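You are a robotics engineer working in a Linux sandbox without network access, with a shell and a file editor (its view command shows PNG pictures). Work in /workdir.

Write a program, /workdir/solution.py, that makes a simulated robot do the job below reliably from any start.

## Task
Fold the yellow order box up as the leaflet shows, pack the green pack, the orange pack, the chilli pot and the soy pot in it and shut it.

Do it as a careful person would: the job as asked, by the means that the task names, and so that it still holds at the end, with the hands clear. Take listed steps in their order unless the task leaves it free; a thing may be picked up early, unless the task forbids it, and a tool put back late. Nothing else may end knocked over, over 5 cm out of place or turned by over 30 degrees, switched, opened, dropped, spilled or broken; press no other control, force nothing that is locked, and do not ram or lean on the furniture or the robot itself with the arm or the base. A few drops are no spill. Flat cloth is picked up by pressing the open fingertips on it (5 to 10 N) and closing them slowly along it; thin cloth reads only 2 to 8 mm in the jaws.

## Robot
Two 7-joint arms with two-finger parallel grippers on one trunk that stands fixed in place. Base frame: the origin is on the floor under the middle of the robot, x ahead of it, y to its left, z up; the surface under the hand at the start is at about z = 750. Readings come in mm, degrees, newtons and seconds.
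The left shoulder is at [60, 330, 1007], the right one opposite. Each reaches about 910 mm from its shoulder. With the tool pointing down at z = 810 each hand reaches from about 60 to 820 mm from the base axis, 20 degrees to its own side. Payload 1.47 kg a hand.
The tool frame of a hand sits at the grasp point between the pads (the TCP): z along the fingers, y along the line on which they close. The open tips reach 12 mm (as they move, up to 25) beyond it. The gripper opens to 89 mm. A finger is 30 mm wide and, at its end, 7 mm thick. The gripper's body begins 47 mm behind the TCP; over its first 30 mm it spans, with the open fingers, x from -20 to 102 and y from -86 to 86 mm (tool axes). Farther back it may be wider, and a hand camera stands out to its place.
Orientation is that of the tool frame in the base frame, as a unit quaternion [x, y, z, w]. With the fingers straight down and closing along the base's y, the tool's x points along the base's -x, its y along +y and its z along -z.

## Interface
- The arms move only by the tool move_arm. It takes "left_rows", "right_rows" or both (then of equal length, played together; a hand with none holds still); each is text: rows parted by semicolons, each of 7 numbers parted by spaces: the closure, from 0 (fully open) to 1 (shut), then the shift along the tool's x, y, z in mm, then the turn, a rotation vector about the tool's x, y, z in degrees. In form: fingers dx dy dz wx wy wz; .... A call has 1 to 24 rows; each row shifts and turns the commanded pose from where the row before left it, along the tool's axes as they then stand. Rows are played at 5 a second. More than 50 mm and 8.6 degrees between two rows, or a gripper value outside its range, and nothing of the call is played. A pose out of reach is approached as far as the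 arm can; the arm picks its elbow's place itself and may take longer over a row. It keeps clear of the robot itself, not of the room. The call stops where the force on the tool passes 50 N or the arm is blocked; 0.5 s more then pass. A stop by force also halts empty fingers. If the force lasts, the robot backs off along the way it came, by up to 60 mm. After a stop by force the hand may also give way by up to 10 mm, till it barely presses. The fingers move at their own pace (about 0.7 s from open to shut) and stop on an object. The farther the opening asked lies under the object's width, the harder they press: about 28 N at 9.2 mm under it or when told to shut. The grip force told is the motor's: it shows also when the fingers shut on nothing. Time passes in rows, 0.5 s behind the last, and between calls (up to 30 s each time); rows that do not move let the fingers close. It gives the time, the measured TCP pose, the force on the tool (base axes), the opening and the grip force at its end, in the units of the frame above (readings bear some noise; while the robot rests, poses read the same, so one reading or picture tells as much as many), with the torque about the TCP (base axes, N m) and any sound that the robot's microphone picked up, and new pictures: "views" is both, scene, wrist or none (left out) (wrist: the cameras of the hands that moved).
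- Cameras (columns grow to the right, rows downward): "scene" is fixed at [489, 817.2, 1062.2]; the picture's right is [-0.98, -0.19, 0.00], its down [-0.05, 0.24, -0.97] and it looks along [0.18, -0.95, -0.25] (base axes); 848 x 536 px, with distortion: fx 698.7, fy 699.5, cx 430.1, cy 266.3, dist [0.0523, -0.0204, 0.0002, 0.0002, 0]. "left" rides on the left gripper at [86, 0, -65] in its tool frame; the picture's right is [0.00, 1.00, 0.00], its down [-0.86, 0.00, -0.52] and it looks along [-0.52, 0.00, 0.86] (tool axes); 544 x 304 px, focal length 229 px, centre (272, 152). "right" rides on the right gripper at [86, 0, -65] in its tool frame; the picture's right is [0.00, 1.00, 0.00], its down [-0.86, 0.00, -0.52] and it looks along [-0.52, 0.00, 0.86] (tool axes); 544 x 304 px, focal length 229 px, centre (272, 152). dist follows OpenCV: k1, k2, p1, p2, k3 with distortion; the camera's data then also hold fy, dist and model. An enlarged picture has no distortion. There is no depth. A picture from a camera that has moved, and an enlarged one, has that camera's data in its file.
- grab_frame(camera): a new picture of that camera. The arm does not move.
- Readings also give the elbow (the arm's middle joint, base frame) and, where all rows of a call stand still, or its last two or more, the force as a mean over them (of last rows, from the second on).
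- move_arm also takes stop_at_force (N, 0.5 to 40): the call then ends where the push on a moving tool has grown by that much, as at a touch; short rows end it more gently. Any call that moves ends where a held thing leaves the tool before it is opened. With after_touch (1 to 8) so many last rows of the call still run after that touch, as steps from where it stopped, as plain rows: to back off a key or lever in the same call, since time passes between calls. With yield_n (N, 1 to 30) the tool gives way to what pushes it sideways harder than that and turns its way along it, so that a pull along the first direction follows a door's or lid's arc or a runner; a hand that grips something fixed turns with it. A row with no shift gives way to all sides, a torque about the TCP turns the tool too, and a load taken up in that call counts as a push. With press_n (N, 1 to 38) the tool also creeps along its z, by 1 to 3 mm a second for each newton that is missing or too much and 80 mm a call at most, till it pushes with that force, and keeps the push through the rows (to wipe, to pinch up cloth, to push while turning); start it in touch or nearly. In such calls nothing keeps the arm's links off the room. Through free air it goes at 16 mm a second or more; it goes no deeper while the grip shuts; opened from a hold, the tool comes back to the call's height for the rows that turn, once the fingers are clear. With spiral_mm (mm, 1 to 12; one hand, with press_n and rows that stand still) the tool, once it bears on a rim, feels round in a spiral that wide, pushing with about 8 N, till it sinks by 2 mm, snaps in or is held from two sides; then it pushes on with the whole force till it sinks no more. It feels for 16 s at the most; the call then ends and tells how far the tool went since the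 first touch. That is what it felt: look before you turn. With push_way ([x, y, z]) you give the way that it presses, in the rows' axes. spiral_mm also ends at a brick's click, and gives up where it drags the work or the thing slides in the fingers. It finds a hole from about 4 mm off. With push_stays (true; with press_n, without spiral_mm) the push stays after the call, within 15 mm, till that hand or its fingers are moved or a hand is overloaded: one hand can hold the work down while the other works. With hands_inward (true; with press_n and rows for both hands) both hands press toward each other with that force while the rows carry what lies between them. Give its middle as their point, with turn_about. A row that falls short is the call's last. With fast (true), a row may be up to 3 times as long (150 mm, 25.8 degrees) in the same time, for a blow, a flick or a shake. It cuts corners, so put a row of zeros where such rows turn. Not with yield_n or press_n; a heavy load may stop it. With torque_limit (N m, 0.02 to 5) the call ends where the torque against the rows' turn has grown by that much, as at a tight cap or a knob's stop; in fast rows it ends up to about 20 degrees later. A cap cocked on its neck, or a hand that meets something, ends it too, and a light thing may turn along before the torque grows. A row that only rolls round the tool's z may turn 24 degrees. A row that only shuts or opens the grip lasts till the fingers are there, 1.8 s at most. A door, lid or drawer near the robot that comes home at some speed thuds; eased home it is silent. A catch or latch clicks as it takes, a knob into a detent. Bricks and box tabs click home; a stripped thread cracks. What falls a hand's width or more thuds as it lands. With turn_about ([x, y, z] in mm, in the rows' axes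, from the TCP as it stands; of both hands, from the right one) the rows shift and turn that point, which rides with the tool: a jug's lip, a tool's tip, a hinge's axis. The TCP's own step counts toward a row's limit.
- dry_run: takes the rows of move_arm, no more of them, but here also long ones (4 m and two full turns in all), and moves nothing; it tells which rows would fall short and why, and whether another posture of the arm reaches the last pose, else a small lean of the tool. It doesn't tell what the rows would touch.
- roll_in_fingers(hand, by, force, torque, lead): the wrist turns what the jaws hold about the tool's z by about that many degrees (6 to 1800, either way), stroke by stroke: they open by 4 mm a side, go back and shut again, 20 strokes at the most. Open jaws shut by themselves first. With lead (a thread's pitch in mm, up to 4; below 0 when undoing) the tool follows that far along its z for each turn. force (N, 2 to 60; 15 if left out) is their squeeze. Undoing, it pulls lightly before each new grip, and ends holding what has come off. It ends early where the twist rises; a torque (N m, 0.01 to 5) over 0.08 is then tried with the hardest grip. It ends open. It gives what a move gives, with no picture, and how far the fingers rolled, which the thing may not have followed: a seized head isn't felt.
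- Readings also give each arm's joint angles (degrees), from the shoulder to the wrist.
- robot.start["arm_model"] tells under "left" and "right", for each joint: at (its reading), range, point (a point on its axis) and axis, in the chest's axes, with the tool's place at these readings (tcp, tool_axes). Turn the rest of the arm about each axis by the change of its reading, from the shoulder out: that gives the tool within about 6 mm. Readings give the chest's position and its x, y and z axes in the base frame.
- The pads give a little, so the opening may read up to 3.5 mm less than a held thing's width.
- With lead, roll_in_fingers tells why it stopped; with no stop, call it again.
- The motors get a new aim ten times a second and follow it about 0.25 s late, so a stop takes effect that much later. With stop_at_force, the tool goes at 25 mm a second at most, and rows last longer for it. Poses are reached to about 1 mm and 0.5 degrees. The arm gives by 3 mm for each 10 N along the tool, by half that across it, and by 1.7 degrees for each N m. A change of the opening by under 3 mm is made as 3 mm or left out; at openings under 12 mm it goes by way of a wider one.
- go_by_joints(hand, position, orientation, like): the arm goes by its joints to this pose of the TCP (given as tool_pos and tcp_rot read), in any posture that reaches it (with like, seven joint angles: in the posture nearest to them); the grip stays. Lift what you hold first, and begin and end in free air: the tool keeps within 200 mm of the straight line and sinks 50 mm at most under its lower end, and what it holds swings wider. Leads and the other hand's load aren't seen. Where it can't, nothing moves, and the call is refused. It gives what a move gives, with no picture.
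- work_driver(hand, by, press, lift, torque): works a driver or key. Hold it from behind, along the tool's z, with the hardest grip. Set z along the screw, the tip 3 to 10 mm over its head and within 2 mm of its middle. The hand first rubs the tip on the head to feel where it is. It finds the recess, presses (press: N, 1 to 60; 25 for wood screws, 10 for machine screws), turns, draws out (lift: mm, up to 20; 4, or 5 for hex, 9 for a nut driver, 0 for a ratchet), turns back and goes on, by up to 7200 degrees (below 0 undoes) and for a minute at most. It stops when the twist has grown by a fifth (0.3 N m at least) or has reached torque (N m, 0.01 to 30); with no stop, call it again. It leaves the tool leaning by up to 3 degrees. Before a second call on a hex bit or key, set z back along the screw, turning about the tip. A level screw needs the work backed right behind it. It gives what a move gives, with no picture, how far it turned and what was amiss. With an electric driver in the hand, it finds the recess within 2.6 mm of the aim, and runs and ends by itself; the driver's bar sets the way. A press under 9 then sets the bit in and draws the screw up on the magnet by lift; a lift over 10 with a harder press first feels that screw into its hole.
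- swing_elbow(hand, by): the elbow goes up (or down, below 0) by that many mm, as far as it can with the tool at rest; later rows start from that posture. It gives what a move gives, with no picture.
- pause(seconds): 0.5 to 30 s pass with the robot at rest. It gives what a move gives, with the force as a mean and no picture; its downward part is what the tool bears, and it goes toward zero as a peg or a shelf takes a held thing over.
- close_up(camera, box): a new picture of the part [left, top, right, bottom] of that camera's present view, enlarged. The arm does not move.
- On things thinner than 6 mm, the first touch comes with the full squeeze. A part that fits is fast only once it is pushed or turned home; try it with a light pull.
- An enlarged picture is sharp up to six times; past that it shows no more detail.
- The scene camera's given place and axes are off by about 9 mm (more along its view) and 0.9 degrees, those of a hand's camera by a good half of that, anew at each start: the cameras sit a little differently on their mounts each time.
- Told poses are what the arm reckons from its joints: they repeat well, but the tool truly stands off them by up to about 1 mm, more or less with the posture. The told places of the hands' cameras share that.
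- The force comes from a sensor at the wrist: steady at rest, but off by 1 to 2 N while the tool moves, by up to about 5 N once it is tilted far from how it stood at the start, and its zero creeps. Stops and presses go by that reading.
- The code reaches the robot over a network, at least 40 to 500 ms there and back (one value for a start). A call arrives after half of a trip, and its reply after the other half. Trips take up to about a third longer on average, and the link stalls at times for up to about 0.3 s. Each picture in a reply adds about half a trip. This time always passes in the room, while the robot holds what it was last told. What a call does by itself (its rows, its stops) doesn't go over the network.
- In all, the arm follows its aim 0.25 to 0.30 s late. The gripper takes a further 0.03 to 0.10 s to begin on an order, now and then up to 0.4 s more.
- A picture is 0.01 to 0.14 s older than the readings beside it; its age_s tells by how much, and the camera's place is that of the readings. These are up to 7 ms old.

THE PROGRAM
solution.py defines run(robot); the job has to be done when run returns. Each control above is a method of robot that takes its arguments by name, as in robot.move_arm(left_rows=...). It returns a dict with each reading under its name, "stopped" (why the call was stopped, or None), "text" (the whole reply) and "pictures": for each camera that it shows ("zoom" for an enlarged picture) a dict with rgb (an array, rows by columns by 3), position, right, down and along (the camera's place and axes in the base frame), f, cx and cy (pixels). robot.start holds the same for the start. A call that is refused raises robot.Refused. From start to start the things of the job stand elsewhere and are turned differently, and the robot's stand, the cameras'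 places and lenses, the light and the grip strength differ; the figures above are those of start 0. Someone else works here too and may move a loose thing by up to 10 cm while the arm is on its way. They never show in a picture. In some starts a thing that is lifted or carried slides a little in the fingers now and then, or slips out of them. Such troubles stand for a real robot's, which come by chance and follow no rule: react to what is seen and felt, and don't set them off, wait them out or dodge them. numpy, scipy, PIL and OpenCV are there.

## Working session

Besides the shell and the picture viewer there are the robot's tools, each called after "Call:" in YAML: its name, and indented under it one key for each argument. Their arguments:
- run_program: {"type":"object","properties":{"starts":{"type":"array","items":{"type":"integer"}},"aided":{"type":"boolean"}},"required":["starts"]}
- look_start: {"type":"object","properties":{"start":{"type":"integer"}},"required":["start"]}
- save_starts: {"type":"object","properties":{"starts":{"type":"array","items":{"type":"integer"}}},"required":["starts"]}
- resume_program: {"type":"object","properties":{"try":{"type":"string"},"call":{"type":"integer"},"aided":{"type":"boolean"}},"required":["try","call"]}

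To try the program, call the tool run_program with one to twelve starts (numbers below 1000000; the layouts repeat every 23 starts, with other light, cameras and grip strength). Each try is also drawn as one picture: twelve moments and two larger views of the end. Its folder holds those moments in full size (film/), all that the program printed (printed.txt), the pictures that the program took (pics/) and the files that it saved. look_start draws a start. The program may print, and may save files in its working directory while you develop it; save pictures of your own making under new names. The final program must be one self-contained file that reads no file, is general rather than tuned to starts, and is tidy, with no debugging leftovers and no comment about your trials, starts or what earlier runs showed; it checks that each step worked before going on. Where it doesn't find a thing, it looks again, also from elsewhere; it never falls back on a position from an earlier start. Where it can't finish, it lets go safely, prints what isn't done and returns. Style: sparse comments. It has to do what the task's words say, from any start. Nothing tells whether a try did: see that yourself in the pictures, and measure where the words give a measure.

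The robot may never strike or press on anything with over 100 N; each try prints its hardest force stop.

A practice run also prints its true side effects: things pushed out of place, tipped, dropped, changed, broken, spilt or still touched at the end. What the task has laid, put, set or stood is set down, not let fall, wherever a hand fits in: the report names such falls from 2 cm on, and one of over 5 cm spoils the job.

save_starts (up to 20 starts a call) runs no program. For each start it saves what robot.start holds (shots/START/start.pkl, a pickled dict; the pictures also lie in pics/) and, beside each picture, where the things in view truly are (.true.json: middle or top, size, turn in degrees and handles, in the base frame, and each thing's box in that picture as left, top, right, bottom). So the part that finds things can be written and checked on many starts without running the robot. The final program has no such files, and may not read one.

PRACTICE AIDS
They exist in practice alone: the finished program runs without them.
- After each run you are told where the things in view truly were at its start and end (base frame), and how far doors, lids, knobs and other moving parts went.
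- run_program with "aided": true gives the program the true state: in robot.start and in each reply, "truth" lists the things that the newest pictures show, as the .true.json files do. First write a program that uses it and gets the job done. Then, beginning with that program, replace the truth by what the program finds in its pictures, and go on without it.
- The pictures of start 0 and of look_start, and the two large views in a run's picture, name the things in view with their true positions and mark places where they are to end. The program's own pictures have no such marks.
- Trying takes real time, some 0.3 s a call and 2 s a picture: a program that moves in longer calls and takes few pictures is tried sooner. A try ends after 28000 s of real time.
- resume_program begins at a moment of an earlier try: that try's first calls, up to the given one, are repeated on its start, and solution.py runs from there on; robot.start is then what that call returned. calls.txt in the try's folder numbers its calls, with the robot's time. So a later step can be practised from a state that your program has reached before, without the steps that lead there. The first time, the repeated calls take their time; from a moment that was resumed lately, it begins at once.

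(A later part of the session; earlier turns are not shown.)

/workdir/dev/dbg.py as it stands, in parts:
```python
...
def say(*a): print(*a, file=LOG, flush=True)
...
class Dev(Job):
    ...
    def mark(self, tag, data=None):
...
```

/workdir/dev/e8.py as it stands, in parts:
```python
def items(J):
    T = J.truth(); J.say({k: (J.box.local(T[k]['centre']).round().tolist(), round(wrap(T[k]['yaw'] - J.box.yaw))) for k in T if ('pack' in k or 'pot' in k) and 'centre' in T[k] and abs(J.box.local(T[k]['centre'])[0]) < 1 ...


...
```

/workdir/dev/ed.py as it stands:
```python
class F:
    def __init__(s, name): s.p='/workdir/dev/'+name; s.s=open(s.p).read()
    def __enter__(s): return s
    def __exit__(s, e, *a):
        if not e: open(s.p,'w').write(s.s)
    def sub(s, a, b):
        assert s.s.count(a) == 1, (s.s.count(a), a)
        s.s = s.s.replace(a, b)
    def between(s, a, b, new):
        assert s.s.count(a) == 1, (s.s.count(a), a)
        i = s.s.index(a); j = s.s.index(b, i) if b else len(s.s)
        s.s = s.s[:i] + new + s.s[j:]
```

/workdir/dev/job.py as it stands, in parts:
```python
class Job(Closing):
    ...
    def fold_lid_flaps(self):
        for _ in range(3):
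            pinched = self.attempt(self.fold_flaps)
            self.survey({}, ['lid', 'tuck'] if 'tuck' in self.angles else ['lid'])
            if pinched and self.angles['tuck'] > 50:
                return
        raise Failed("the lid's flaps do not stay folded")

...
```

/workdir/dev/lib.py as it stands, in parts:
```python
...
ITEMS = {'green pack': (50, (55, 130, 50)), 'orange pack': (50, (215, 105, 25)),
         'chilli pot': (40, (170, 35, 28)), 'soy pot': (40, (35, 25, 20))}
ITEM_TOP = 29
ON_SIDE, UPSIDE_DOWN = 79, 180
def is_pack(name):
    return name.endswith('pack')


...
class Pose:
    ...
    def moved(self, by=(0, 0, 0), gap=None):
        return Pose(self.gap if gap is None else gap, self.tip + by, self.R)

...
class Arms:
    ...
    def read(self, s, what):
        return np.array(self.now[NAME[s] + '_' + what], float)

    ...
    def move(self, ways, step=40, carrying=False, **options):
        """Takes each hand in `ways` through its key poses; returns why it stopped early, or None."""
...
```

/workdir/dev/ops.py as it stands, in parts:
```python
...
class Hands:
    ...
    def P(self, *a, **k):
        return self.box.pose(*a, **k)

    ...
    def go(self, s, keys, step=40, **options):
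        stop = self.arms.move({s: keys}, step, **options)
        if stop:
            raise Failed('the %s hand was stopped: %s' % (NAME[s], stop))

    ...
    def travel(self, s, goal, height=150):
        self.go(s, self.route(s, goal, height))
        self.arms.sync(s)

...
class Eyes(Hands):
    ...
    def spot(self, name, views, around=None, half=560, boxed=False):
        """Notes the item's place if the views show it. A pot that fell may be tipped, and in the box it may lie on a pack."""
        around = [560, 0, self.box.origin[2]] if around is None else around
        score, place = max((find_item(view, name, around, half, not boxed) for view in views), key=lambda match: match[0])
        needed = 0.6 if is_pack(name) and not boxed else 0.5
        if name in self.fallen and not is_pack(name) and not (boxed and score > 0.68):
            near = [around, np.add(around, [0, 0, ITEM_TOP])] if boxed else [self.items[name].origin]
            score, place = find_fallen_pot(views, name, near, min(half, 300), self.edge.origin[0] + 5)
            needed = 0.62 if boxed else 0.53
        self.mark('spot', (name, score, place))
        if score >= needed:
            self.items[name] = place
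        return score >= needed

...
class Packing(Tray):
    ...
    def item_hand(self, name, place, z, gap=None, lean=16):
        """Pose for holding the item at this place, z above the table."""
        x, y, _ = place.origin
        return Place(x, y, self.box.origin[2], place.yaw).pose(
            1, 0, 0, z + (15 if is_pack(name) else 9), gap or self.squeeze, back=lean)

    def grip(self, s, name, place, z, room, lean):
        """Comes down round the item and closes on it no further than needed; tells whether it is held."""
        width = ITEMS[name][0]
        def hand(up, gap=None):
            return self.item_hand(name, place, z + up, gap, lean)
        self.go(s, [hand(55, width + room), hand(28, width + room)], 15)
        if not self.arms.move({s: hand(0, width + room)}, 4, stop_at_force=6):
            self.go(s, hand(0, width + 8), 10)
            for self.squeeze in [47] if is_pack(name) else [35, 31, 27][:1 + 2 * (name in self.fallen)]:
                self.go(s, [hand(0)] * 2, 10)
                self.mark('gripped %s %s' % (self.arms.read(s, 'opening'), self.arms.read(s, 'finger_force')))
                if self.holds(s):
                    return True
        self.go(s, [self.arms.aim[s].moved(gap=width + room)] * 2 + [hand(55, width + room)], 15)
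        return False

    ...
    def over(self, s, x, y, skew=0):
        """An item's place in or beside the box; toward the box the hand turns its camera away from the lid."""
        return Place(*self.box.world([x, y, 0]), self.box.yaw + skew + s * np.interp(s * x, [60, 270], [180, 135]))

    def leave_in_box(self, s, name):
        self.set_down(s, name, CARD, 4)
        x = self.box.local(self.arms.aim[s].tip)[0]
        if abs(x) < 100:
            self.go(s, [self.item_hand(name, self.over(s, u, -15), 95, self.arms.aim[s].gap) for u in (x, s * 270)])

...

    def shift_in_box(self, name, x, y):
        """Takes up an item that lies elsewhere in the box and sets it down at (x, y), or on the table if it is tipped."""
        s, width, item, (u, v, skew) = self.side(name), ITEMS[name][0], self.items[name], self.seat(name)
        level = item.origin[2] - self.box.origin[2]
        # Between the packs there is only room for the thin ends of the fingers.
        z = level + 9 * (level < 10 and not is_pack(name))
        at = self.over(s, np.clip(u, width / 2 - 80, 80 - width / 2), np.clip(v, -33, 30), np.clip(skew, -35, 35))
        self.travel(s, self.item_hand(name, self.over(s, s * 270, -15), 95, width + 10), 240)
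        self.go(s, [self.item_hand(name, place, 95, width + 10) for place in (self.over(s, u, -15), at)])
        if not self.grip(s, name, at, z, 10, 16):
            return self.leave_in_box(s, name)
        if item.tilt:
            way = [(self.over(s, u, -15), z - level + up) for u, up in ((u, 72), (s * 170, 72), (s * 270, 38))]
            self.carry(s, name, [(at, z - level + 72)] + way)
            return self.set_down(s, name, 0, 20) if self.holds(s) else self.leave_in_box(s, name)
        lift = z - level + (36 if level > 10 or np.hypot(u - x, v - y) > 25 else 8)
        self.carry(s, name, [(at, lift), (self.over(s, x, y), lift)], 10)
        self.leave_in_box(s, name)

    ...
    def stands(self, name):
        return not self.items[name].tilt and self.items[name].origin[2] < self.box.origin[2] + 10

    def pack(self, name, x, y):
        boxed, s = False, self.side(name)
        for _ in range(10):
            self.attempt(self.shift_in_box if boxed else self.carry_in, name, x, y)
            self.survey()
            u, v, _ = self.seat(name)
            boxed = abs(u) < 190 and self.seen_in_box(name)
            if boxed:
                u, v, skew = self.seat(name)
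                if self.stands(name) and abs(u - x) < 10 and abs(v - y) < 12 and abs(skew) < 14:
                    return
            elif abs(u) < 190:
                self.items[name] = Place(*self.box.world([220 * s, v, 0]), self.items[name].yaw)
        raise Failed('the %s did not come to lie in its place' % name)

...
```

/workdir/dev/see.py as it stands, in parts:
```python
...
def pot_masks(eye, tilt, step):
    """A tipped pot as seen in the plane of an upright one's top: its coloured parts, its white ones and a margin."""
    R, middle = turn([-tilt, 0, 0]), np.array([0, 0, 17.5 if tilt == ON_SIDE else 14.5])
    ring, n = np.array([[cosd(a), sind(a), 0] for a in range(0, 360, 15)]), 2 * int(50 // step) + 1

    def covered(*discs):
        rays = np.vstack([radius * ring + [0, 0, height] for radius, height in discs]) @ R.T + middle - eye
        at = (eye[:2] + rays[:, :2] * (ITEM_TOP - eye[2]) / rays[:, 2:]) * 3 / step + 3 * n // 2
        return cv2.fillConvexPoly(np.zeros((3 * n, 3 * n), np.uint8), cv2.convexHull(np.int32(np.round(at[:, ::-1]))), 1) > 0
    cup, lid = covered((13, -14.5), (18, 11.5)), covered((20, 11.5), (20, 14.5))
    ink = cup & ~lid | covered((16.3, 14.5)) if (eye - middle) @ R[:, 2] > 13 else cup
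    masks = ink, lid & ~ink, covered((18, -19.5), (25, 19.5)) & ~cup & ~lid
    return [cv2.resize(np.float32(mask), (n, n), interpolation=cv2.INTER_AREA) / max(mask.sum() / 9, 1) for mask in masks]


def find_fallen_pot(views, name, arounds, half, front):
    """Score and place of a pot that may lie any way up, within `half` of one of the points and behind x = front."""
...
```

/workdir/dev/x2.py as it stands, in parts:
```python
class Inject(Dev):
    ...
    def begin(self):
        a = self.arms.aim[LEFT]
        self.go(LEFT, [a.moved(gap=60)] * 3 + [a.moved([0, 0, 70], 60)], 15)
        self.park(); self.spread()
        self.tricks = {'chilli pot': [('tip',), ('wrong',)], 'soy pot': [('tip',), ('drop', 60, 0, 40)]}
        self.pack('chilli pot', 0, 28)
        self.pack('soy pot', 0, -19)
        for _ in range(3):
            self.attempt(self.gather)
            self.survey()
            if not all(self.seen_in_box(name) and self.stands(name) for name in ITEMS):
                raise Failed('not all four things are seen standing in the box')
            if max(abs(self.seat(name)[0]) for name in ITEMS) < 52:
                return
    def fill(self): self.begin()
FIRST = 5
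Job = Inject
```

```bash
cd /workdir && ./P 047
```

```text
## packing
INJECT chilli ('tip',)
366 spot chilli 0.67 at [708. 263.] e [0. 0.] tilt 0/0 z 749/764 yaw 0 
371 gripped 38.6 6.4: 
374 carried True: 
INJECT chilli ('wrong',)
388 spot chilli 0.86 at [460. 259.] e [-1. 0.] tilt 79/79 z 749/767 yaw 173 F
390 spot chilli 0.82 at [462. 259.] e [1. 0.] tilt 79/79 z 749/767 yaw 167 F
395 gripped 38.2 6.1: 
397 carried True: 
INJECT chilli ('wrong',)
406 spot chilli 0.87 at [461. 256.] e [-1. 0.] tilt 79/79 z 749/767 yaw 140 F
409 spot chilli 1.05 at [461. 255.] e [-1. -1.] tilt 79/79 z 749/767 yaw 133 F
414 gripped 38.6 6.0: 
416 carried True: 
426 spot chilli 1.00 at [462. 249.] e [ 1. -5.] tilt 79/180 z 749/765 yaw 20 F
431 gripped 34.7 0.1: 
433 gripped 33.9 5.9: 
436 carried True: 
446 spot chilli 1.03 at [462. 256.] e [-0. 0.] tilt 79/79 z 749/767 yaw 0 F
449 spot chilli 0.93 at [463. 254.] e [ 1. -2.] tilt 79/79 z 749/767 yaw -7 F
454 gripped 38.2 6.7: 
456 carried True: 
466 spot chilli 0.68 at [463. 258.] e [ 1. -1.] tilt 0/0 z 749/764 yaw 0 F
471 gripped 38.6 6.4: 
474 carried True: 
481 spot chilli 0.84 at [504. -13.] e [1. 0.] tilt 0/0 z 751/766 yaw 0 F
INJECT soy ('tip',)
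484 spot soy 0.72 at [ 640. -342.] e [-1. 0.] tilt 0/0 z 749/764 yaw 0 
489 gripped 38.2 6.4: 
492 carried True: 
INJECT soy ('drop', 60, 0, 40)
502 spot soy 0.93 at [ 455. -285.] e [-2. 1.] tilt 79/79 z 749/767 yaw 7 F
504 spot soy 0.85 at [ 455. -287.] e [-2. -1.] tilt 79/79 z 749/767 yaw 7 F
509 gripped 38.6 6.1: 
511 carried True: 
518 spot soy 1.20 at [464. -77.] e [ 2. -4.] tilt 79/79 z 780/799 yaw 93 F
530 spot soy 1.08 at [463. -79.] e [ 1. -6.] tilt 79/79 z 780/799 yaw 87 F
542 spot soy 1.19 at [463. -80.] e [ 1. -7.] tilt 79/79 z 780/799 yaw 87 F
554 spot soy 1.12 at [463. -79.] e [ 1. -7.] tilt 79/79 z 780/799 yaw 87 F
566 spot soy 1.21 at [465. -82.] e [ 2. -2.] tilt 79/79 z 780/799 yaw 93 F
580 spot soy 1.12 at [464. -85.] e [ 1. -5.] tilt 79/79 z 780/799 yaw 93 F
592 spot soy 1.23 at [464. -86.] e [ 1. -5.] tilt 79/79 z 780/799 yaw 93 F
604 spot soy 1.12 at [464. -88.] e [ 1. -7.] tilt 79/79 z 780/799 yaw 93 F
616 spot soy 1.13 at [464. -88.] e [ 1. -6.] tilt 79/79 z 780/799 yaw 93 F
FAILED Failed('the soy did not come to lie in its place') 
617 end: 
```

```bash
cd /workdir/dev && python - <<'E'
from ed import F
with F('ops.py') as f:
    f.between("        # Between the packs there is only room","        self.travel(s, self.item_hand(name, self.over(s, s * 270, -15), 95",'''        # Beside a pot, only the thin ends of the fingers fit in between the packs or next to a wall.
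        z = level + (0 if is_pack(name) else 9 if level < 10 else 6 * (abs(u) > 48))
        limit = 48 if is_pack(name) else 58
        at = self.over(s, np.clip(u, -limit, limit), np.clip(v, -33, 30), np.clip(skew, -35, 35))
''')
    f.sub("self.grip(s, name, at, z, 10, 16)","self.grip(s, name, at, z, 8, 16)")
    f.sub("if self.stands(name) and abs(u - x) < 10 and abs(v - y) < 12 and abs(skew) < 14:","if self.stands(name) and (u * np.sign(x) > 32 if x else abs(u) < 17) and abs(v - y) < 12 and abs(skew) < 14:")
s=open('x2.py').read()
s=s.replace("{'chilli pot': [('tip',), ('wrong',)], 'soy pot': [('tip',), ('drop', 60, 0, 40)]}","{'chilli pot': [('drop', 50, -15, 66)], 'soy pot': [('tip',), ('drop', 60, 0, 40), ('drop', 0, -25, 60)]}")
s=s.replace("    def fill(self): self.begin()\n","    def fill(self): self.begin()\n    def fold_lid_flaps(self):\n        super().fold_lid_flaps(); say('AGAIN'); super().fold_lid_flaps()\n")
open('x2.py','w').write(s)
E
cd ..; ./mkdev dev/state.py dev/x2.py
```

```text
(no output)
```

Call:
resume_program:
  try: "039_start20"
  call: 350
  aided: true

```text
start 20: the program ran to its end; ended at 1485 s after 277 calls; force stops 0; side effects: none; picture: runs/048_start20/film.png
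truly, at the start (base frame, mm): yellow order box middle [457.0, -72.0, 751.0], turned -111.0 degrees; green pack middle [479.0, 317.0, 764.0], turned -115.0 degrees; yellow order box inside top [461.0, -73.0, 752.0], turned -111.0 degrees; orange pack middle [502.0, -327.0, 764.0], turned -71.0 degrees; chilli pot middle [630.0, 297.0, 764.0], turned -119.0 degrees; soy pot middle [641.0, -343.0, 764.0], turned -115.0 degrees; yellow order box left front ear middle [420.0, 73.0, 751.0], turned to -0.0 degrees (shut 90.0, open 0.0); yellow order box left inner wall middle [524.0, 104.0, 751.0], turned to 0.0 degrees (shut 90.0, open 0.0); yellow order box right back ear middle [493.0, -216.0, 751.0], turned to 0.0 degrees (shut 90.0, open 0.0); yellow order box left wall top middle [513.0, 76.0, 751.0], turned to 0.0 degrees (shut 90.0, open 0.0); yellow order box right inner wall middle [390.0, -247.0, 751.0], turned to 0.0 degrees (shut 90.0, open 0.0); yellow order box right wall top middle [401.0, -219.0, 751.0], turned to 0.0 degrees (shut 90.0, open 0.0); yellow order box right outer wall middle [412.0, -190.0, 751.0], turned to -0.0 degrees (shut 90.0, open 0.0); yellow order box left outer wall middle [502.0, 47.0, 751.0], turned to -0.0 degrees (shut 90.0, open 0.0); yellow order box right lid wing middle [581.0, -238.0, 751.0], turned to 0.0 degrees (shut 90.0, open 0.0); yellow order box right front ear middle [334.0, -155.0, 751.0], turned to -0.0 degrees (shut 90.0, open 0.0)
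truly, at the end (base frame, mm): yellow order box middle [475.0, -20.0, 751.0], turned -90.0 degrees; green pack middle [480.0, 42.0, 766.0], turned 90.0 degrees; yellow order box inside top [479.0, -20.0, 752.0], turned -90.0 degrees; orange pack middle [480.0, -82.0, 766.0], turned 90.0 degrees; chilli pot middle [505.0, -20.0, 766.0], turned 145.0 degrees; soy pot middle [472.0, -76.0, 798.0], turned 142.0 degrees; yellow order box right lid wing middle [535.0, -131.0, 867.0], turned to 0.1 degrees (shut 90.0, open 0.0); yellow order box left lid wing middle [534.0, 92.0, 867.0], turned to 0.0 degrees (shut 90.0, open 0.0); yellow order box tuck flap middle [534.0, -19.0, 948.0], turned to 0.5 degrees (shut 90.0, open 0.0); yellow order box right wall top middle [476.0, -116.0, 808.0], turned to 89.7 degrees (shut 90.0, open 0.0); yellow order box left wall top middle [475.0, 77.0, 808.0], turned to 95.5 degrees (shut 90.0, open 0.0); yellow order box right outer wall middle [476.0, -118.0, 780.0], turned to 89.5 degrees (shut 90.0, open 0.0); yellow order box lid middle [534.0, -19.0, 865.0], turned to 0.7 degrees (shut 90.0, open 0.0); yellow order box right back ear middle [509.0, -116.0, 778.0], turned to 89.5 degrees (shut 90.0, open 0.0); yellow order box right inner wall middle [476.0, -113.0, 780.0], turned to 89.6 degrees (shut 90.0, open 0.0); yellow order box left outer wall middle [475.0, 79.0, 780.0], turned to 89.6 degrees (shut 90.0, open 0.0)
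truly, parts that move: yellow order box left front ear turns from 90 (shut) to 0 (open) degrees: -0 at the start, -0 to 89.5 on the way, 89.5 at the end; yellow order box left inner wall turns from 90 (shut) to 0 (open) degrees: 0 at the start, 0 to 83.7 on the way, 83.7 at the end; yellow order box right back ear turns from 90 (shut) to 0 (open) degrees: 0 at the start, 0 to 89.8 on the way, 89.5 at the end; yellow order box left wall top turns from 90 (shut) to 0 (open) degrees: 0 at the start, 0 to 95.6 on the way, 95.5 at the end; yellow order box right inner wall turns from 90 (shut) to 0 (open) degrees: 0 at the start, 0 to 92.3 on the way, 89.6 at the end; yellow order box right wall top turns from 90 (shut) to 0 (open) degrees: 0 at the start, 0 to 90.3 on the way, 89.7 at the end; yellow order box right outer wall turns from 90 (shut) to 0 (open) degrees: -0 at the start, -0 to 90.3 on the way, 89.5 at the end; yellow order box left outer wall turns from 90 (shut) to 0 (open) degrees: -0 at the start, -0 to 89.6 on the way, 89.6 at the end
The chilli pot slipped out of the fingers.
Stopped: the soy pot did not come to lie in its place. Not done: packing; folding the lid's flaps; shutting the lid; .
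```

```bash
cd /workdir && ./P 048
```

```text
## packing
INJECT chilli ('drop', 50, -15, 66)
366 spot chilli 0.67 at [708. 264.] e [0. 1.] tilt 0/0 z 749/764 yaw 0 
371 gripped 38.6 6.2: 
374 carried True: 
387 spot chilli 0.73 at [457. 12.] e [ -6. -29.] tilt 0/0 z 751/795 yaw 0 F
399 spot chilli 1.39 at [488. 38.] e [ 1. -0.] tilt 79/79 z 780/798 yaw 107 F
407 gripped 38.6 6.7: 
STOP 408 stopped in row 18 (left hand): the held thing left the tool; the comma
409 carried False: 
417 spot chilli 0.79 at [388. 189.] e [-4. 10.] tilt 79/180 z 749/765 yaw 340 F
420 spot chilli 1.03 at [394. 182.] e [2. 3.] tilt 79/180 z 749/765 yaw 160 F
425 gripped 35.1 0.0: 
427 gripped 34.3 4.9: 
429 carried True: 
437 spot chilli 1.05 at [463. 249.] e [-1. 0.] tilt 79/79 z 749/767 yaw 7 F
442 gripped 38.6 5.8: 
444 carried True: 
453 spot chilli 1.10 at [464. 257.] e [1. 1.] tilt 79/79 z 749/767 yaw 47 F
456 spot chilli 0.95 at [462. 255.] e [-1. -1.] tilt 79/79 z 749/767 yaw 313 F
459 spot chilli 0.88 at [463. 255.] e [-0. -1.] tilt 79/79 z 749/767 yaw 313 F
464 gripped 38.2 6.1: 
466 carried True: 
476 spot chilli 0.71 at [460. 255.] e [-1. -1.] tilt 0/0 z 749/764 yaw 7 F
481 gripped 38.6 6.6: 
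484 carried True: 
491 spot chilli 0.84 at [506. -13.] e [1. 1.] tilt 0/0 z 751/766 yaw 0 F
INJECT soy ('tip',)
494 spot soy 0.71 at [ 640. -342.] e [-1. 0.] tilt 0/0 z 749/764 yaw 0 
499 gripped 38.6 6.6: 
502 carried True: 
INJECT soy ('drop', 60, 0, 40)
512 spot soy 0.91 at [ 457. -286.] e [-2. 1.] tilt 79/79 z 749/767 yaw 7 F
514 spot soy 0.84 at [ 457. -288.] e [-2. -1.] tilt 79/79 z 749/767 yaw 7 F
519 gripped 38.6 6.4: 
521 carried True: Rtop=90
528 spot soy 1.09 at [472. -84.] e [ 1. -8.] tilt 79/79 z 780/799 yaw 87 F
540 spot soy 1.05 at [472. -85.] e [ 1. -9.] tilt 79/79 z 780/799 yaw 87 F
552 spot soy 1.11 at [472. -83.] e [ 1. -7.] tilt 79/79 z 780/799 yaw 87 F
564 spot soy 1.10 at [472. -85.] e [ 1. -9.] tilt 79/79 z 780/799 yaw 87 F
578 spot soy 1.12 at [473. -82.] e [ 2. -6.] tilt 79/79 z 780/799 yaw 93 F
590 spot soy 1.06 at [472. -83.] e [-0. -7.] tilt 79/79 z 780/798 yaw 87 F
602 spot soy 1.18 at [472. -83.] e [ 0. -7.] tilt 79/79 z 780/798 yaw 87 F
614 spot soy 1.08 at [472. -84.] e [-0. -8.] tilt 79/79 z 780/798 yaw 87 F
626 spot soy 1.08 at [473. -82.] e [ 1. -6.] tilt 79/79 z 780/798 yaw 93 F
FAILED Failed('the soy did not come to lie in its place') 
627 end: 
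```

```bash
cd /workdir/dev && python - <<'E'
from ed import F
with F('ops.py') as f:
    f.between("        if name in self.fallen and not is_pack(name) and not (boxed","        self.mark('spot'",'''        if name in self.fallen and not is_pack(name):
            near = [around, np.add(around, [0, 0, ITEM_TOP])] if boxed else [self.items[name].origin]
            fit, lie = find_fallen_pot(views, name, near, min(half, 300), self.edge.origin[0] + 5)
            if not (boxed and score > 0.68 and np.linalg.norm((lie.origin - place.origin)[:2]) < 12):
                score, place, needed = fit, lie, 0.62 if boxed else 0.53
''')
    f.between("    def grip(self","            self.go(s, hand(0, width + 8), 10)",'''    def grip(self, s, name, place, z, room, lean, entry=None):
        """Comes down round the item, from over `entry` if given, and closes on it no further than needed;
        tells whether it is held."""
        width, entry = ITEMS[name][0], entry or place
        def hand(up, gap=None, place=place):
            return self.item_hand(name, place, z + up, gap, lean)
        self.go(s, [hand(55, width + room, entry), hand(28, width + room, entry)], 15)
        keys = [hand(11, width + room, entry), hand(11, width + room), hand(0, width + room)]
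        if not self.arms.move({s: keys}, 4, stop_at_force=6):
''')
    f.between("        # Beside a pot, only the thin ends","        self.travel(s, self.item_hand(name, self.over(s, s * 270, -15), 95",'''        # Beside a pot, only the thin ends of the fingers fit in between the packs or next to a wall.
        z = level + 9 * (level < 10 and not is_pack(name))
        at, entry = [self.over(s, np.clip(u, -limit, limit), np.clip(v, -33, 30), np.clip(skew, -35, 35))
                     for limit in (48, 48 if is_pack(name) else 59)]
''')
    f.sub("for place in (self.over(s, u, -15), at)])","for place in (self.over(s, u, -15), entry)])")
    f.sub("self.grip(s, name, at, z, 8, 16)","self.grip(s, name, at, z, 8, 16, entry)")
s=open('x2.py').read()
s=s.replace("('drop', 0, -25, 60)]","('drop', 0, -25, 60)]").replace("        self.pack('chilli pot', 0, 28)\n","        self.pack('chilli pot', 0, 28); self.mark('chilli in')\n")
open('x2.py','w').write(s)
E
cd ..; ./mkdev dev/state.py dev/x2.py
```

```text
(no output)
```

Call:
resume_program:
  try: "039_start20"
  call: 350
  aided: true

```text
start 20: the program ran to its end; ended at 1295 s after 193 calls; force stops 0; side effects: soy pot was let fall 3 cm into its place; picture: runs/049_start20/film.png
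truly, at the start (base frame, mm): yellow order box middle [457.0, -72.0, 751.0], turned -111.0 degrees; green pack middle [479.0, 317.0, 764.0], turned -115.0 degrees; yellow order box inside top [461.0, -73.0, 752.0], turned -111.0 degrees; orange pack middle [502.0, -327.0, 764.0], turned -71.0 degrees; chilli pot middle [630.0, 297.0, 764.0], turned -119.0 degrees; soy pot middle [641.0, -343.0, 764.0], turned -115.0 degrees; yellow order box left front ear middle [420.0, 73.0, 751.0], turned to -0.0 degrees (shut 90.0, open 0.0); yellow order box left inner wall middle [524.0, 104.0, 751.0], turned to 0.0 degrees (shut 90.0, open 0.0); yellow order box right back ear middle [493.0, -216.0, 751.0], turned to 0.0 degrees (shut 90.0, open 0.0); yellow order box left wall top middle [513.0, 76.0, 751.0], turned to 0.0 degrees (shut 90.0, open 0.0); yellow order box right inner wall middle [390.0, -247.0, 751.0], turned to 0.0 degrees (shut 90.0, open 0.0); yellow order box right wall top middle [401.0, -219.0, 751.0], turned to 0.0 degrees (shut 90.0, open 0.0); yellow order box right outer wall middle [412.0, -190.0, 751.0], turned to -0.0 degrees (shut 90.0, open 0.0); yellow order box left outer wall middle [502.0, 47.0, 751.0], turned to -0.0 degrees (shut 90.0, open 0.0); yellow order box right lid wing middle [581.0, -238.0, 751.0], turned to 0.0 degrees (shut 90.0, open 0.0); yellow order box right front ear middle [334.0, -155.0, 751.0], turned to -0.0 degrees (shut 90.0, open 0.0)
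truly, at the end (base frame, mm): yellow order box middle [479.0, 5.0, 751.0], turned -90.0 degrees; green pack middle [483.0, 67.0, 766.0], turned 90.0 degrees; yellow order box inside top [483.0, 5.0, 752.0], turned -90.0 degrees; orange pack middle [483.0, -57.0, 766.0], turned 90.0 degrees; chilli pot middle [508.0, 5.0, 766.0], turned 136.0 degrees; soy pot middle [486.0, -60.0, 799.0], turned 159.0 degrees; yellow order box left lid wing middle [539.0, 116.0, 867.0], turned to 0.0 degrees (shut 90.0, open 0.0); yellow order box right lid wing middle [537.0, -106.0, 867.0], turned to 0.1 degrees (shut 90.0, open 0.0); yellow order box tuck flap middle [538.0, 5.0, 948.0], turned to 0.5 degrees (shut 90.0, open 0.0); yellow order box left wall top middle [480.0, 102.0, 808.0], turned to 95.5 degrees (shut 90.0, open 0.0); yellow order box right wall top middle [478.0, -91.0, 808.0], turned to 86.8 degrees (shut 90.0, open 0.0); yellow order box lid middle [538.0, 5.0, 865.0], turned to 0.7 degrees (shut 90.0, open 0.0); yellow order box left outer wall middle [480.0, 104.0, 780.0], turned to 89.6 degrees (shut 90.0, open 0.0); yellow order box left inner wall middle [479.0, 99.0, 780.0], turned to 83.7 degrees (shut 90.0, open 0.0); yellow order box left back ear middle [512.0, 101.0, 778.0], turned to 89.5 degrees (shut 90.0, open 0.0); yellow order box right outer wall middle [478.0, -93.0, 780.0], turned to 89.5 degrees (shut 90.0, open 0.0)
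truly, parts that move: yellow order box left front ear turns from 90 (shut) to 0 (open) degrees: -0 at the start, -0 to 89.5 on the way, 89.5 at the end; yellow order box left inner wall turns from 90 (shut) to 0 (open) degrees: 0 at the start, 0 to 83.7 on the way, 83.7 at the end; yellow order box right back ear turns from 90 (shut) to 0 (open) degrees: 0 at the start, 0 to 89.5 on the way, 89.5 at the end; yellow order box left wall top turns from 90 (shut) to 0 (open) degrees: 0 at the start, 0 to 95.6 on the way, 95.5 at the end; yellow order box right inner wall turns from 90 (shut) to 0 (open) degrees: 0 at the start, 0 to 92.4 on the way, 92.4 at the end; yellow order box right wall top turns from 90 (shut) to 0 (open) degrees: 0 at the start, 0 to 87.3 on the way, 86.8 at the end; yellow order box right outer wall turns from 90 (shut) to 0 (open) degrees: -0 at the start, -0 to 89.6 on the way, 89.5 at the end; yellow order box left outer wall turns from 90 (shut) to 0 (open) degrees: -0 at the start, -0 to 89.6 on the way, 89.6 at the end
The soy pot slipped out of the fingers.
Stopped: the soy pot did not come to lie in its place. Not done: packing; folding the lid's flaps; shutting the lid; .
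```

```bash
cd /workdir && ./P 049
```

```text
## packing
INJECT chilli ('drop', 50, -15, 66)
366 spot chilli 0.66 at [708. 263.] e [0. 0.] tilt 0/0 z 749/764 yaw 0 
371 gripped 38.6 6.3: 
374 carried True: 
387 spot chilli 1.28 at [462. 38.] e [0. 1.] tilt 0/0 z 780/795 yaw -7 F
395 gripped 38.2 7.1: 
397 carried True: 
404 spot chilli 0.82 at [505. -13.] e [1. 1.] tilt 0/0 z 751/766 yaw 0 F
405 chilli in: 
INJECT soy ('tip',)
408 spot soy 0.72 at [ 640. -342.] e [-1. 0.] tilt 0/0 z 749/764 yaw 0 
413 gripped 38.6 6.4: 
416 carried True: 
INJECT soy ('drop', 60, 0, 40)
426 spot soy 0.92 at [ 456. -287.] e [-1. 0.] tilt 79/79 z 749/767 yaw 13 F
428 spot soy 0.86 at [ 455. -288.] e [-2. -1.] tilt 79/79 z 749/767 yaw 7 F
433 gripped 38.2 6.6: 
435 carried True: 
442 spot soy 1.21 at [470. -80.] e [ 2. -4.] tilt 79/79 z 780/798 yaw 93 F
454 spot soy 1.16 at [471. -75.] e [ 1. -5.] tilt 79/79 z 780/799 yaw 93 F
466 spot soy 1.17 at [472. -66.] e [ 2. -4.] tilt 79/79 z 780/799 yaw 93 F
478 spot soy 1.09 at [472. -69.] e [ 2. -7.] tilt 79/79 z 780/799 yaw 93 F
490 spot soy 1.18 at [474. -58.] e [ 2. -3.] tilt 79/79 z 780/799 yaw 93 F
502 spot soy 1.08 at [475. -55.] e [ 2. -1.] tilt 79/79 z 780/799 yaw 93 F
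514 spot soy 1.21 at [475. -56.] e [ 2. -2.] tilt 79/79 z 780/799 yaw 93 F
526 spot soy 1.06 at [475. -55.] e [ 2. -1.] tilt 79/79 z 780/799 yaw 93 F
534 gripped 38.6 6.5: 
STOP 535 stopped in row 6 (right hand): the held thing left the tool; the comma
536 carried False: 
542 spot soy 0.85 at [486. -62.] e [-0. -2.] tilt 79/79 z 780/799 yaw 173 F
FAILED Failed('the soy did not come to lie in its place') 
543 end: 
```

```bash
cd /workdir/dev && python - <<'E'
from ed import F
with F('see.py') as f:
    f.sub("np.array([0, 0, 17.5 if tilt == ON_SIDE else 14.5])","np.array([0, -6, 17.5] if tilt == ON_SIDE else [0, 0, 14.5])")
with F('ops.py') as f:
    f.between("    def grip(self","            self.go(s, hand(0, width + 8), 10)",'''    def grip(self, s, name, place, z, room, lean):
        """Comes down round the item and closes on it no further than needed; tells whether it is held."""
        width = ITEMS[name][0]
        def hand(up, gap=None):
            return self.item_hand(name, place, z + up, gap, lean)
        self.go(s, [hand(55, width + room), hand(28, width + room)], 15)
        if not self.arms.move({s: hand(0, width + room)}, 4, stop_at_force=6):
''')
    f.between("        # Beside a pot, only the thin ends","        if item.tilt:\n            way",'''        # Beside a pot, only the thin ends of the fingers fit in between the packs.
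        z = level + 9 * (level < 10 and not is_pack(name))
        at = self.over(s, np.clip(u, -50, 50), np.clip(v, -33, 30), np.clip(skew, -35, 35))
        self.travel(s, self.item_hand(name, self.over(s, s * 270, -15), 95, width + 8), 240)
        self.go(s, [self.item_hand(name, place, 95, width + 8) for place in (self.over(s, u, -15), at)])
        if abs(u) > 54:
            return self.draw_from_wall(s, name, u, np.clip(v, -33, 30))
        if not self.grip(s, name, at, z, 8, 16):
            return self.leave_in_box(s, name)
''')
    f.sub("    def shift_in_box(self",'''    def draw_from_wall(self, s, name, x, y):
        """Where no finger fits in beside the item, the fingertips draw it inward by its top."""
        def hand(z):
            return self.P(1, x, y, z, 0, 180, back=-16, at=(12.5, 0))
        self.go(s, [hand(100), hand(80)], 15)
        self.arms.move({s: hand(20)}, 2, carrying=True, stop_at_force=3)
        drawn = self.arms.aim[s].moved(self.box.R[:, 0] * (np.sign(x) * 42 - x))
        self.go(s, [drawn, drawn.moved([0, 0, 10])], 4)
        self.leave_in_box(s, name)

    def shift_in_box(self''')
E
cd ..; ./mkdev dev/state.py dev/x2.py
```

```text
(no output)
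```

Call:
resume_program:
  try: "039_start20"
  call: 350
  aided: true

```text
start 20: the program ran to its end; ended at 1766 s after 381 calls; force stops 0; side effects: soy pot was let fall 5 cm into its place; picture: runs/050_start20/film.png
truly, at the start (base frame, mm): yellow order box middle [457.0, -72.0, 751.0], turned -111.0 degrees; green pack middle [479.0, 317.0, 764.0], turned -115.0 degrees; yellow order box inside top [461.0, -73.0, 752.0], turned -111.0 degrees; orange pack middle [502.0, -327.0, 764.0], turned -71.0 degrees; chilli pot middle [630.0, 297.0, 764.0], turned -119.0 degrees; soy pot middle [641.0, -343.0, 764.0], turned -115.0 degrees; yellow order box left front ear middle [420.0, 73.0, 751.0], turned to -0.0 degrees (shut 90.0, open 0.0); yellow order box left inner wall middle [524.0, 104.0, 751.0], turned to 0.0 degrees (shut 90.0, open 0.0); yellow order box right back ear middle [493.0, -216.0, 751.0], turned to 0.0 degrees (shut 90.0, open 0.0); yellow order box left wall top middle [513.0, 76.0, 751.0], turned to 0.0 degrees (shut 90.0, open 0.0); yellow order box right inner wall middle [390.0, -247.0, 751.0], turned to 0.0 degrees (shut 90.0, open 0.0); yellow order box right wall top middle [401.0, -219.0, 751.0], turned to 0.0 degrees (shut 90.0, open 0.0); yellow order box right outer wall middle [412.0, -190.0, 751.0], turned to -0.0 degrees (shut 90.0, open 0.0); yellow order box left outer wall middle [502.0, 47.0, 751.0], turned to -0.0 degrees (shut 90.0, open 0.0); yellow order box right lid wing middle [581.0, -238.0, 751.0], turned to 0.0 degrees (shut 90.0, open 0.0); yellow order box right front ear middle [334.0, -155.0, 751.0], turned to -0.0 degrees (shut 90.0, open 0.0)
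truly, at the end (base frame, mm): yellow order box middle [503.0, -111.0, 751.0], turned -101.0 degrees; green pack middle [524.0, -70.0, 766.0], turned 76.0 degrees; yellow order box inside top [507.0, -112.0, 752.0], turned -101.0 degrees; orange pack middle [497.0, -160.0, 766.0], turned 83.0 degrees; chilli pot middle [533.0, -119.0, 766.0], turned 36.0 degrees; soy pot middle [480.0, -108.0, 766.0], turned 44.0 degrees; yellow order box right lid wing middle [517.0, -201.0, 864.0], turned to 101.2 degrees (shut 90.0, open 0.0); yellow order box tuck flap middle [520.0, -114.0, 926.0], turned to 69.9 degrees (shut 90.0, open 0.0); yellow order box left lid wing middle [549.0, -33.0, 864.0], turned to 103.6 degrees (shut 90.0, open 0.0); yellow order box right wall top middle [486.0, -206.0, 808.0], turned to 89.5 degrees (shut 90.0, open 0.0); yellow order box lid middle [553.0, -120.0, 865.0], turned to 9.5 degrees (shut 90.0, open 0.0); yellow order box right outer wall middle [485.0, -208.0, 780.0], turned to 89.5 degrees (shut 90.0, open 0.0); yellow order box right inner wall middle [486.0, -203.0, 780.0], turned to 89.8 degrees (shut 90.0, open 0.0); yellow order box left wall top middle [521.0, -16.0, 808.0], turned to 95.5 degrees (shut 90.0, open 0.0); yellow order box right front ear middle [453.0, -199.0, 778.0], turned to 89.5 degrees (shut 90.0, open 0.0); yellow order box left outer wall middle [522.0, -14.0, 780.0], turned to 89.6 degrees (shut 90.0, open 0.0)
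truly, parts that move: yellow order box left front ear turns from 90 (shut) to 0 (open) degrees: -0 at the start, -0 to 89.5 on the way, 89.5 at the end; yellow order box left inner wall turns from 90 (shut) to 0 (open) degrees: 0 at the start, 0 to 83.7 on the way, 83.7 at the end; yellow order box right back ear turns from 90 (shut) to 0 (open) degrees: 0 at the start, 0 to 89.5 on the way, 89.5 at the end; yellow order box left wall top turns from 90 (shut) to 0 (open) degrees: 0 at the start, 0 to 95.6 on the way, 95.5 at the end; yellow order box right inner wall turns from 90 (shut) to 0 (open) degrees: 0 at the start, 0 to 92.3 on the way, 89.8 at the end; yellow order box right wall top turns from 90 (shut) to 0 (open) degrees: 0 at the start, 0 to 90.5 on the way, 89.5 at the end; yellow order box right outer wall turns from 90 (shut) to 0 (open) degrees: -0 at the start, -0 to 89.5 on the way, 89.5 at the end; yellow order box left outer wall turns from 90 (shut) to 0 (open) degrees: -0 at the start, -0 to 89.6 on the way, 89.6 at the end
Interrupted: the left wing is not between the jaws
Interrupted: the left wing is not between the jaws
Interrupted: the left wing is not between the jaws
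Stopped: the lid's flaps do not stay folded. Not done: folding the lid's flaps; shutting the lid; .
```

```bash
cd /workdir && ./P 050 | sed -n '/drop., 60/,$p'
```

```text
INJECT soy ('drop', 60, 0, 40)
530 spot soy 0.92 at [ 455. -281.] e [-2. 6.] tilt 79/79 z 749/767 yaw 13 F
532 spot soy 0.86 at [ 454. -282.] e [-3. 5.] tilt 79/79 z 749/767 yaw 7 F
537 gripped 38.6 6.5: 
539 carried True: Rtop=90
546 spot soy 1.12 at [464. -80.] e [-4. -4.] tilt 79/79 z 780/799 yaw 93 F
558 spot soy 1.10 at [463. -81.] e [ -5. -11.] tilt 79/79 z 780/799 yaw 93 F
570 spot soy 1.16 at [464. -63.] e [-5. -6.] tilt 79/79 z 780/799 yaw 93 F
578 gripped 38.6 5.8: 
580 carried True: 
INJECT soy ('drop', 0, -25, 60)
589 spot soy 0.90 at [ 460. -291.] e [-6. 4.] tilt 79/79 z 749/767 yaw 53 F
592 spot soy 1.04 at [ 461. -290.] e [-5. 5.] tilt 79/79 z 749/767 yaw 60 F
597 gripped 38.6 6.2: 
600 carried True: 
609 spot soy 0.71 at [436. -15.] e [ 0. -3.] tilt 0/0 z 751/766 yaw 0 F
621 spot soy 0.75 at [435. -15.] e [-1. -3.] tilt 0/0 z 751/766 yaw -7 F
633 spot soy 0.75 at [435. -15.] e [-1. -3.] tilt 0/0 z 751/766 yaw -7 F
641 gripped 39.4 7.8: 
643 carried True: 
650 spot soy 0.80 at [451. -18.] e [1. 1.] tilt 0/0 z 751/766 yaw 0 F
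662 spot green pack 0.80 at [482. 23.] e [ 1. -2.] -2 tilt 0/0 z 751/766 yaw 87 
662 spot orange pack 0.83 at [480. -68.] e [ 1. -3.] 0 tilt 0/0 z 751/766 yaw 91 
662 spot chilli 0.82 at [503. -20.] e [1. 0.] tilt 0/0 z 751/766 yaw 0 F
662 spot soy 0.80 at [451. -18.] e [1. 1.] tilt 0/0 z 751/766 yaw 0 F
## folding the lid's flaps
671 wing pinched 7.0 21.5: Lwing=172
681 wing pinched 7.0 22.0: Rwing=172 tuck=70
AGAIN
697 wing pinched 2.7 18.6: Lwing=172 lid=1
698 INTERRUPTED the left wing is not between the jaws: 
708 wing pinched 3.1 9.4: Lwing=172 lid=0
709 INTERRUPTED the left wing is not between the jaws: 
722 wing pinched 3.5 19.1: Lwing=172 lid=1
723 INTERRUPTED the left wing is not between the jaws: 
FAILED Failed("the lid's flaps do not stay folded") 
731 end: 
```

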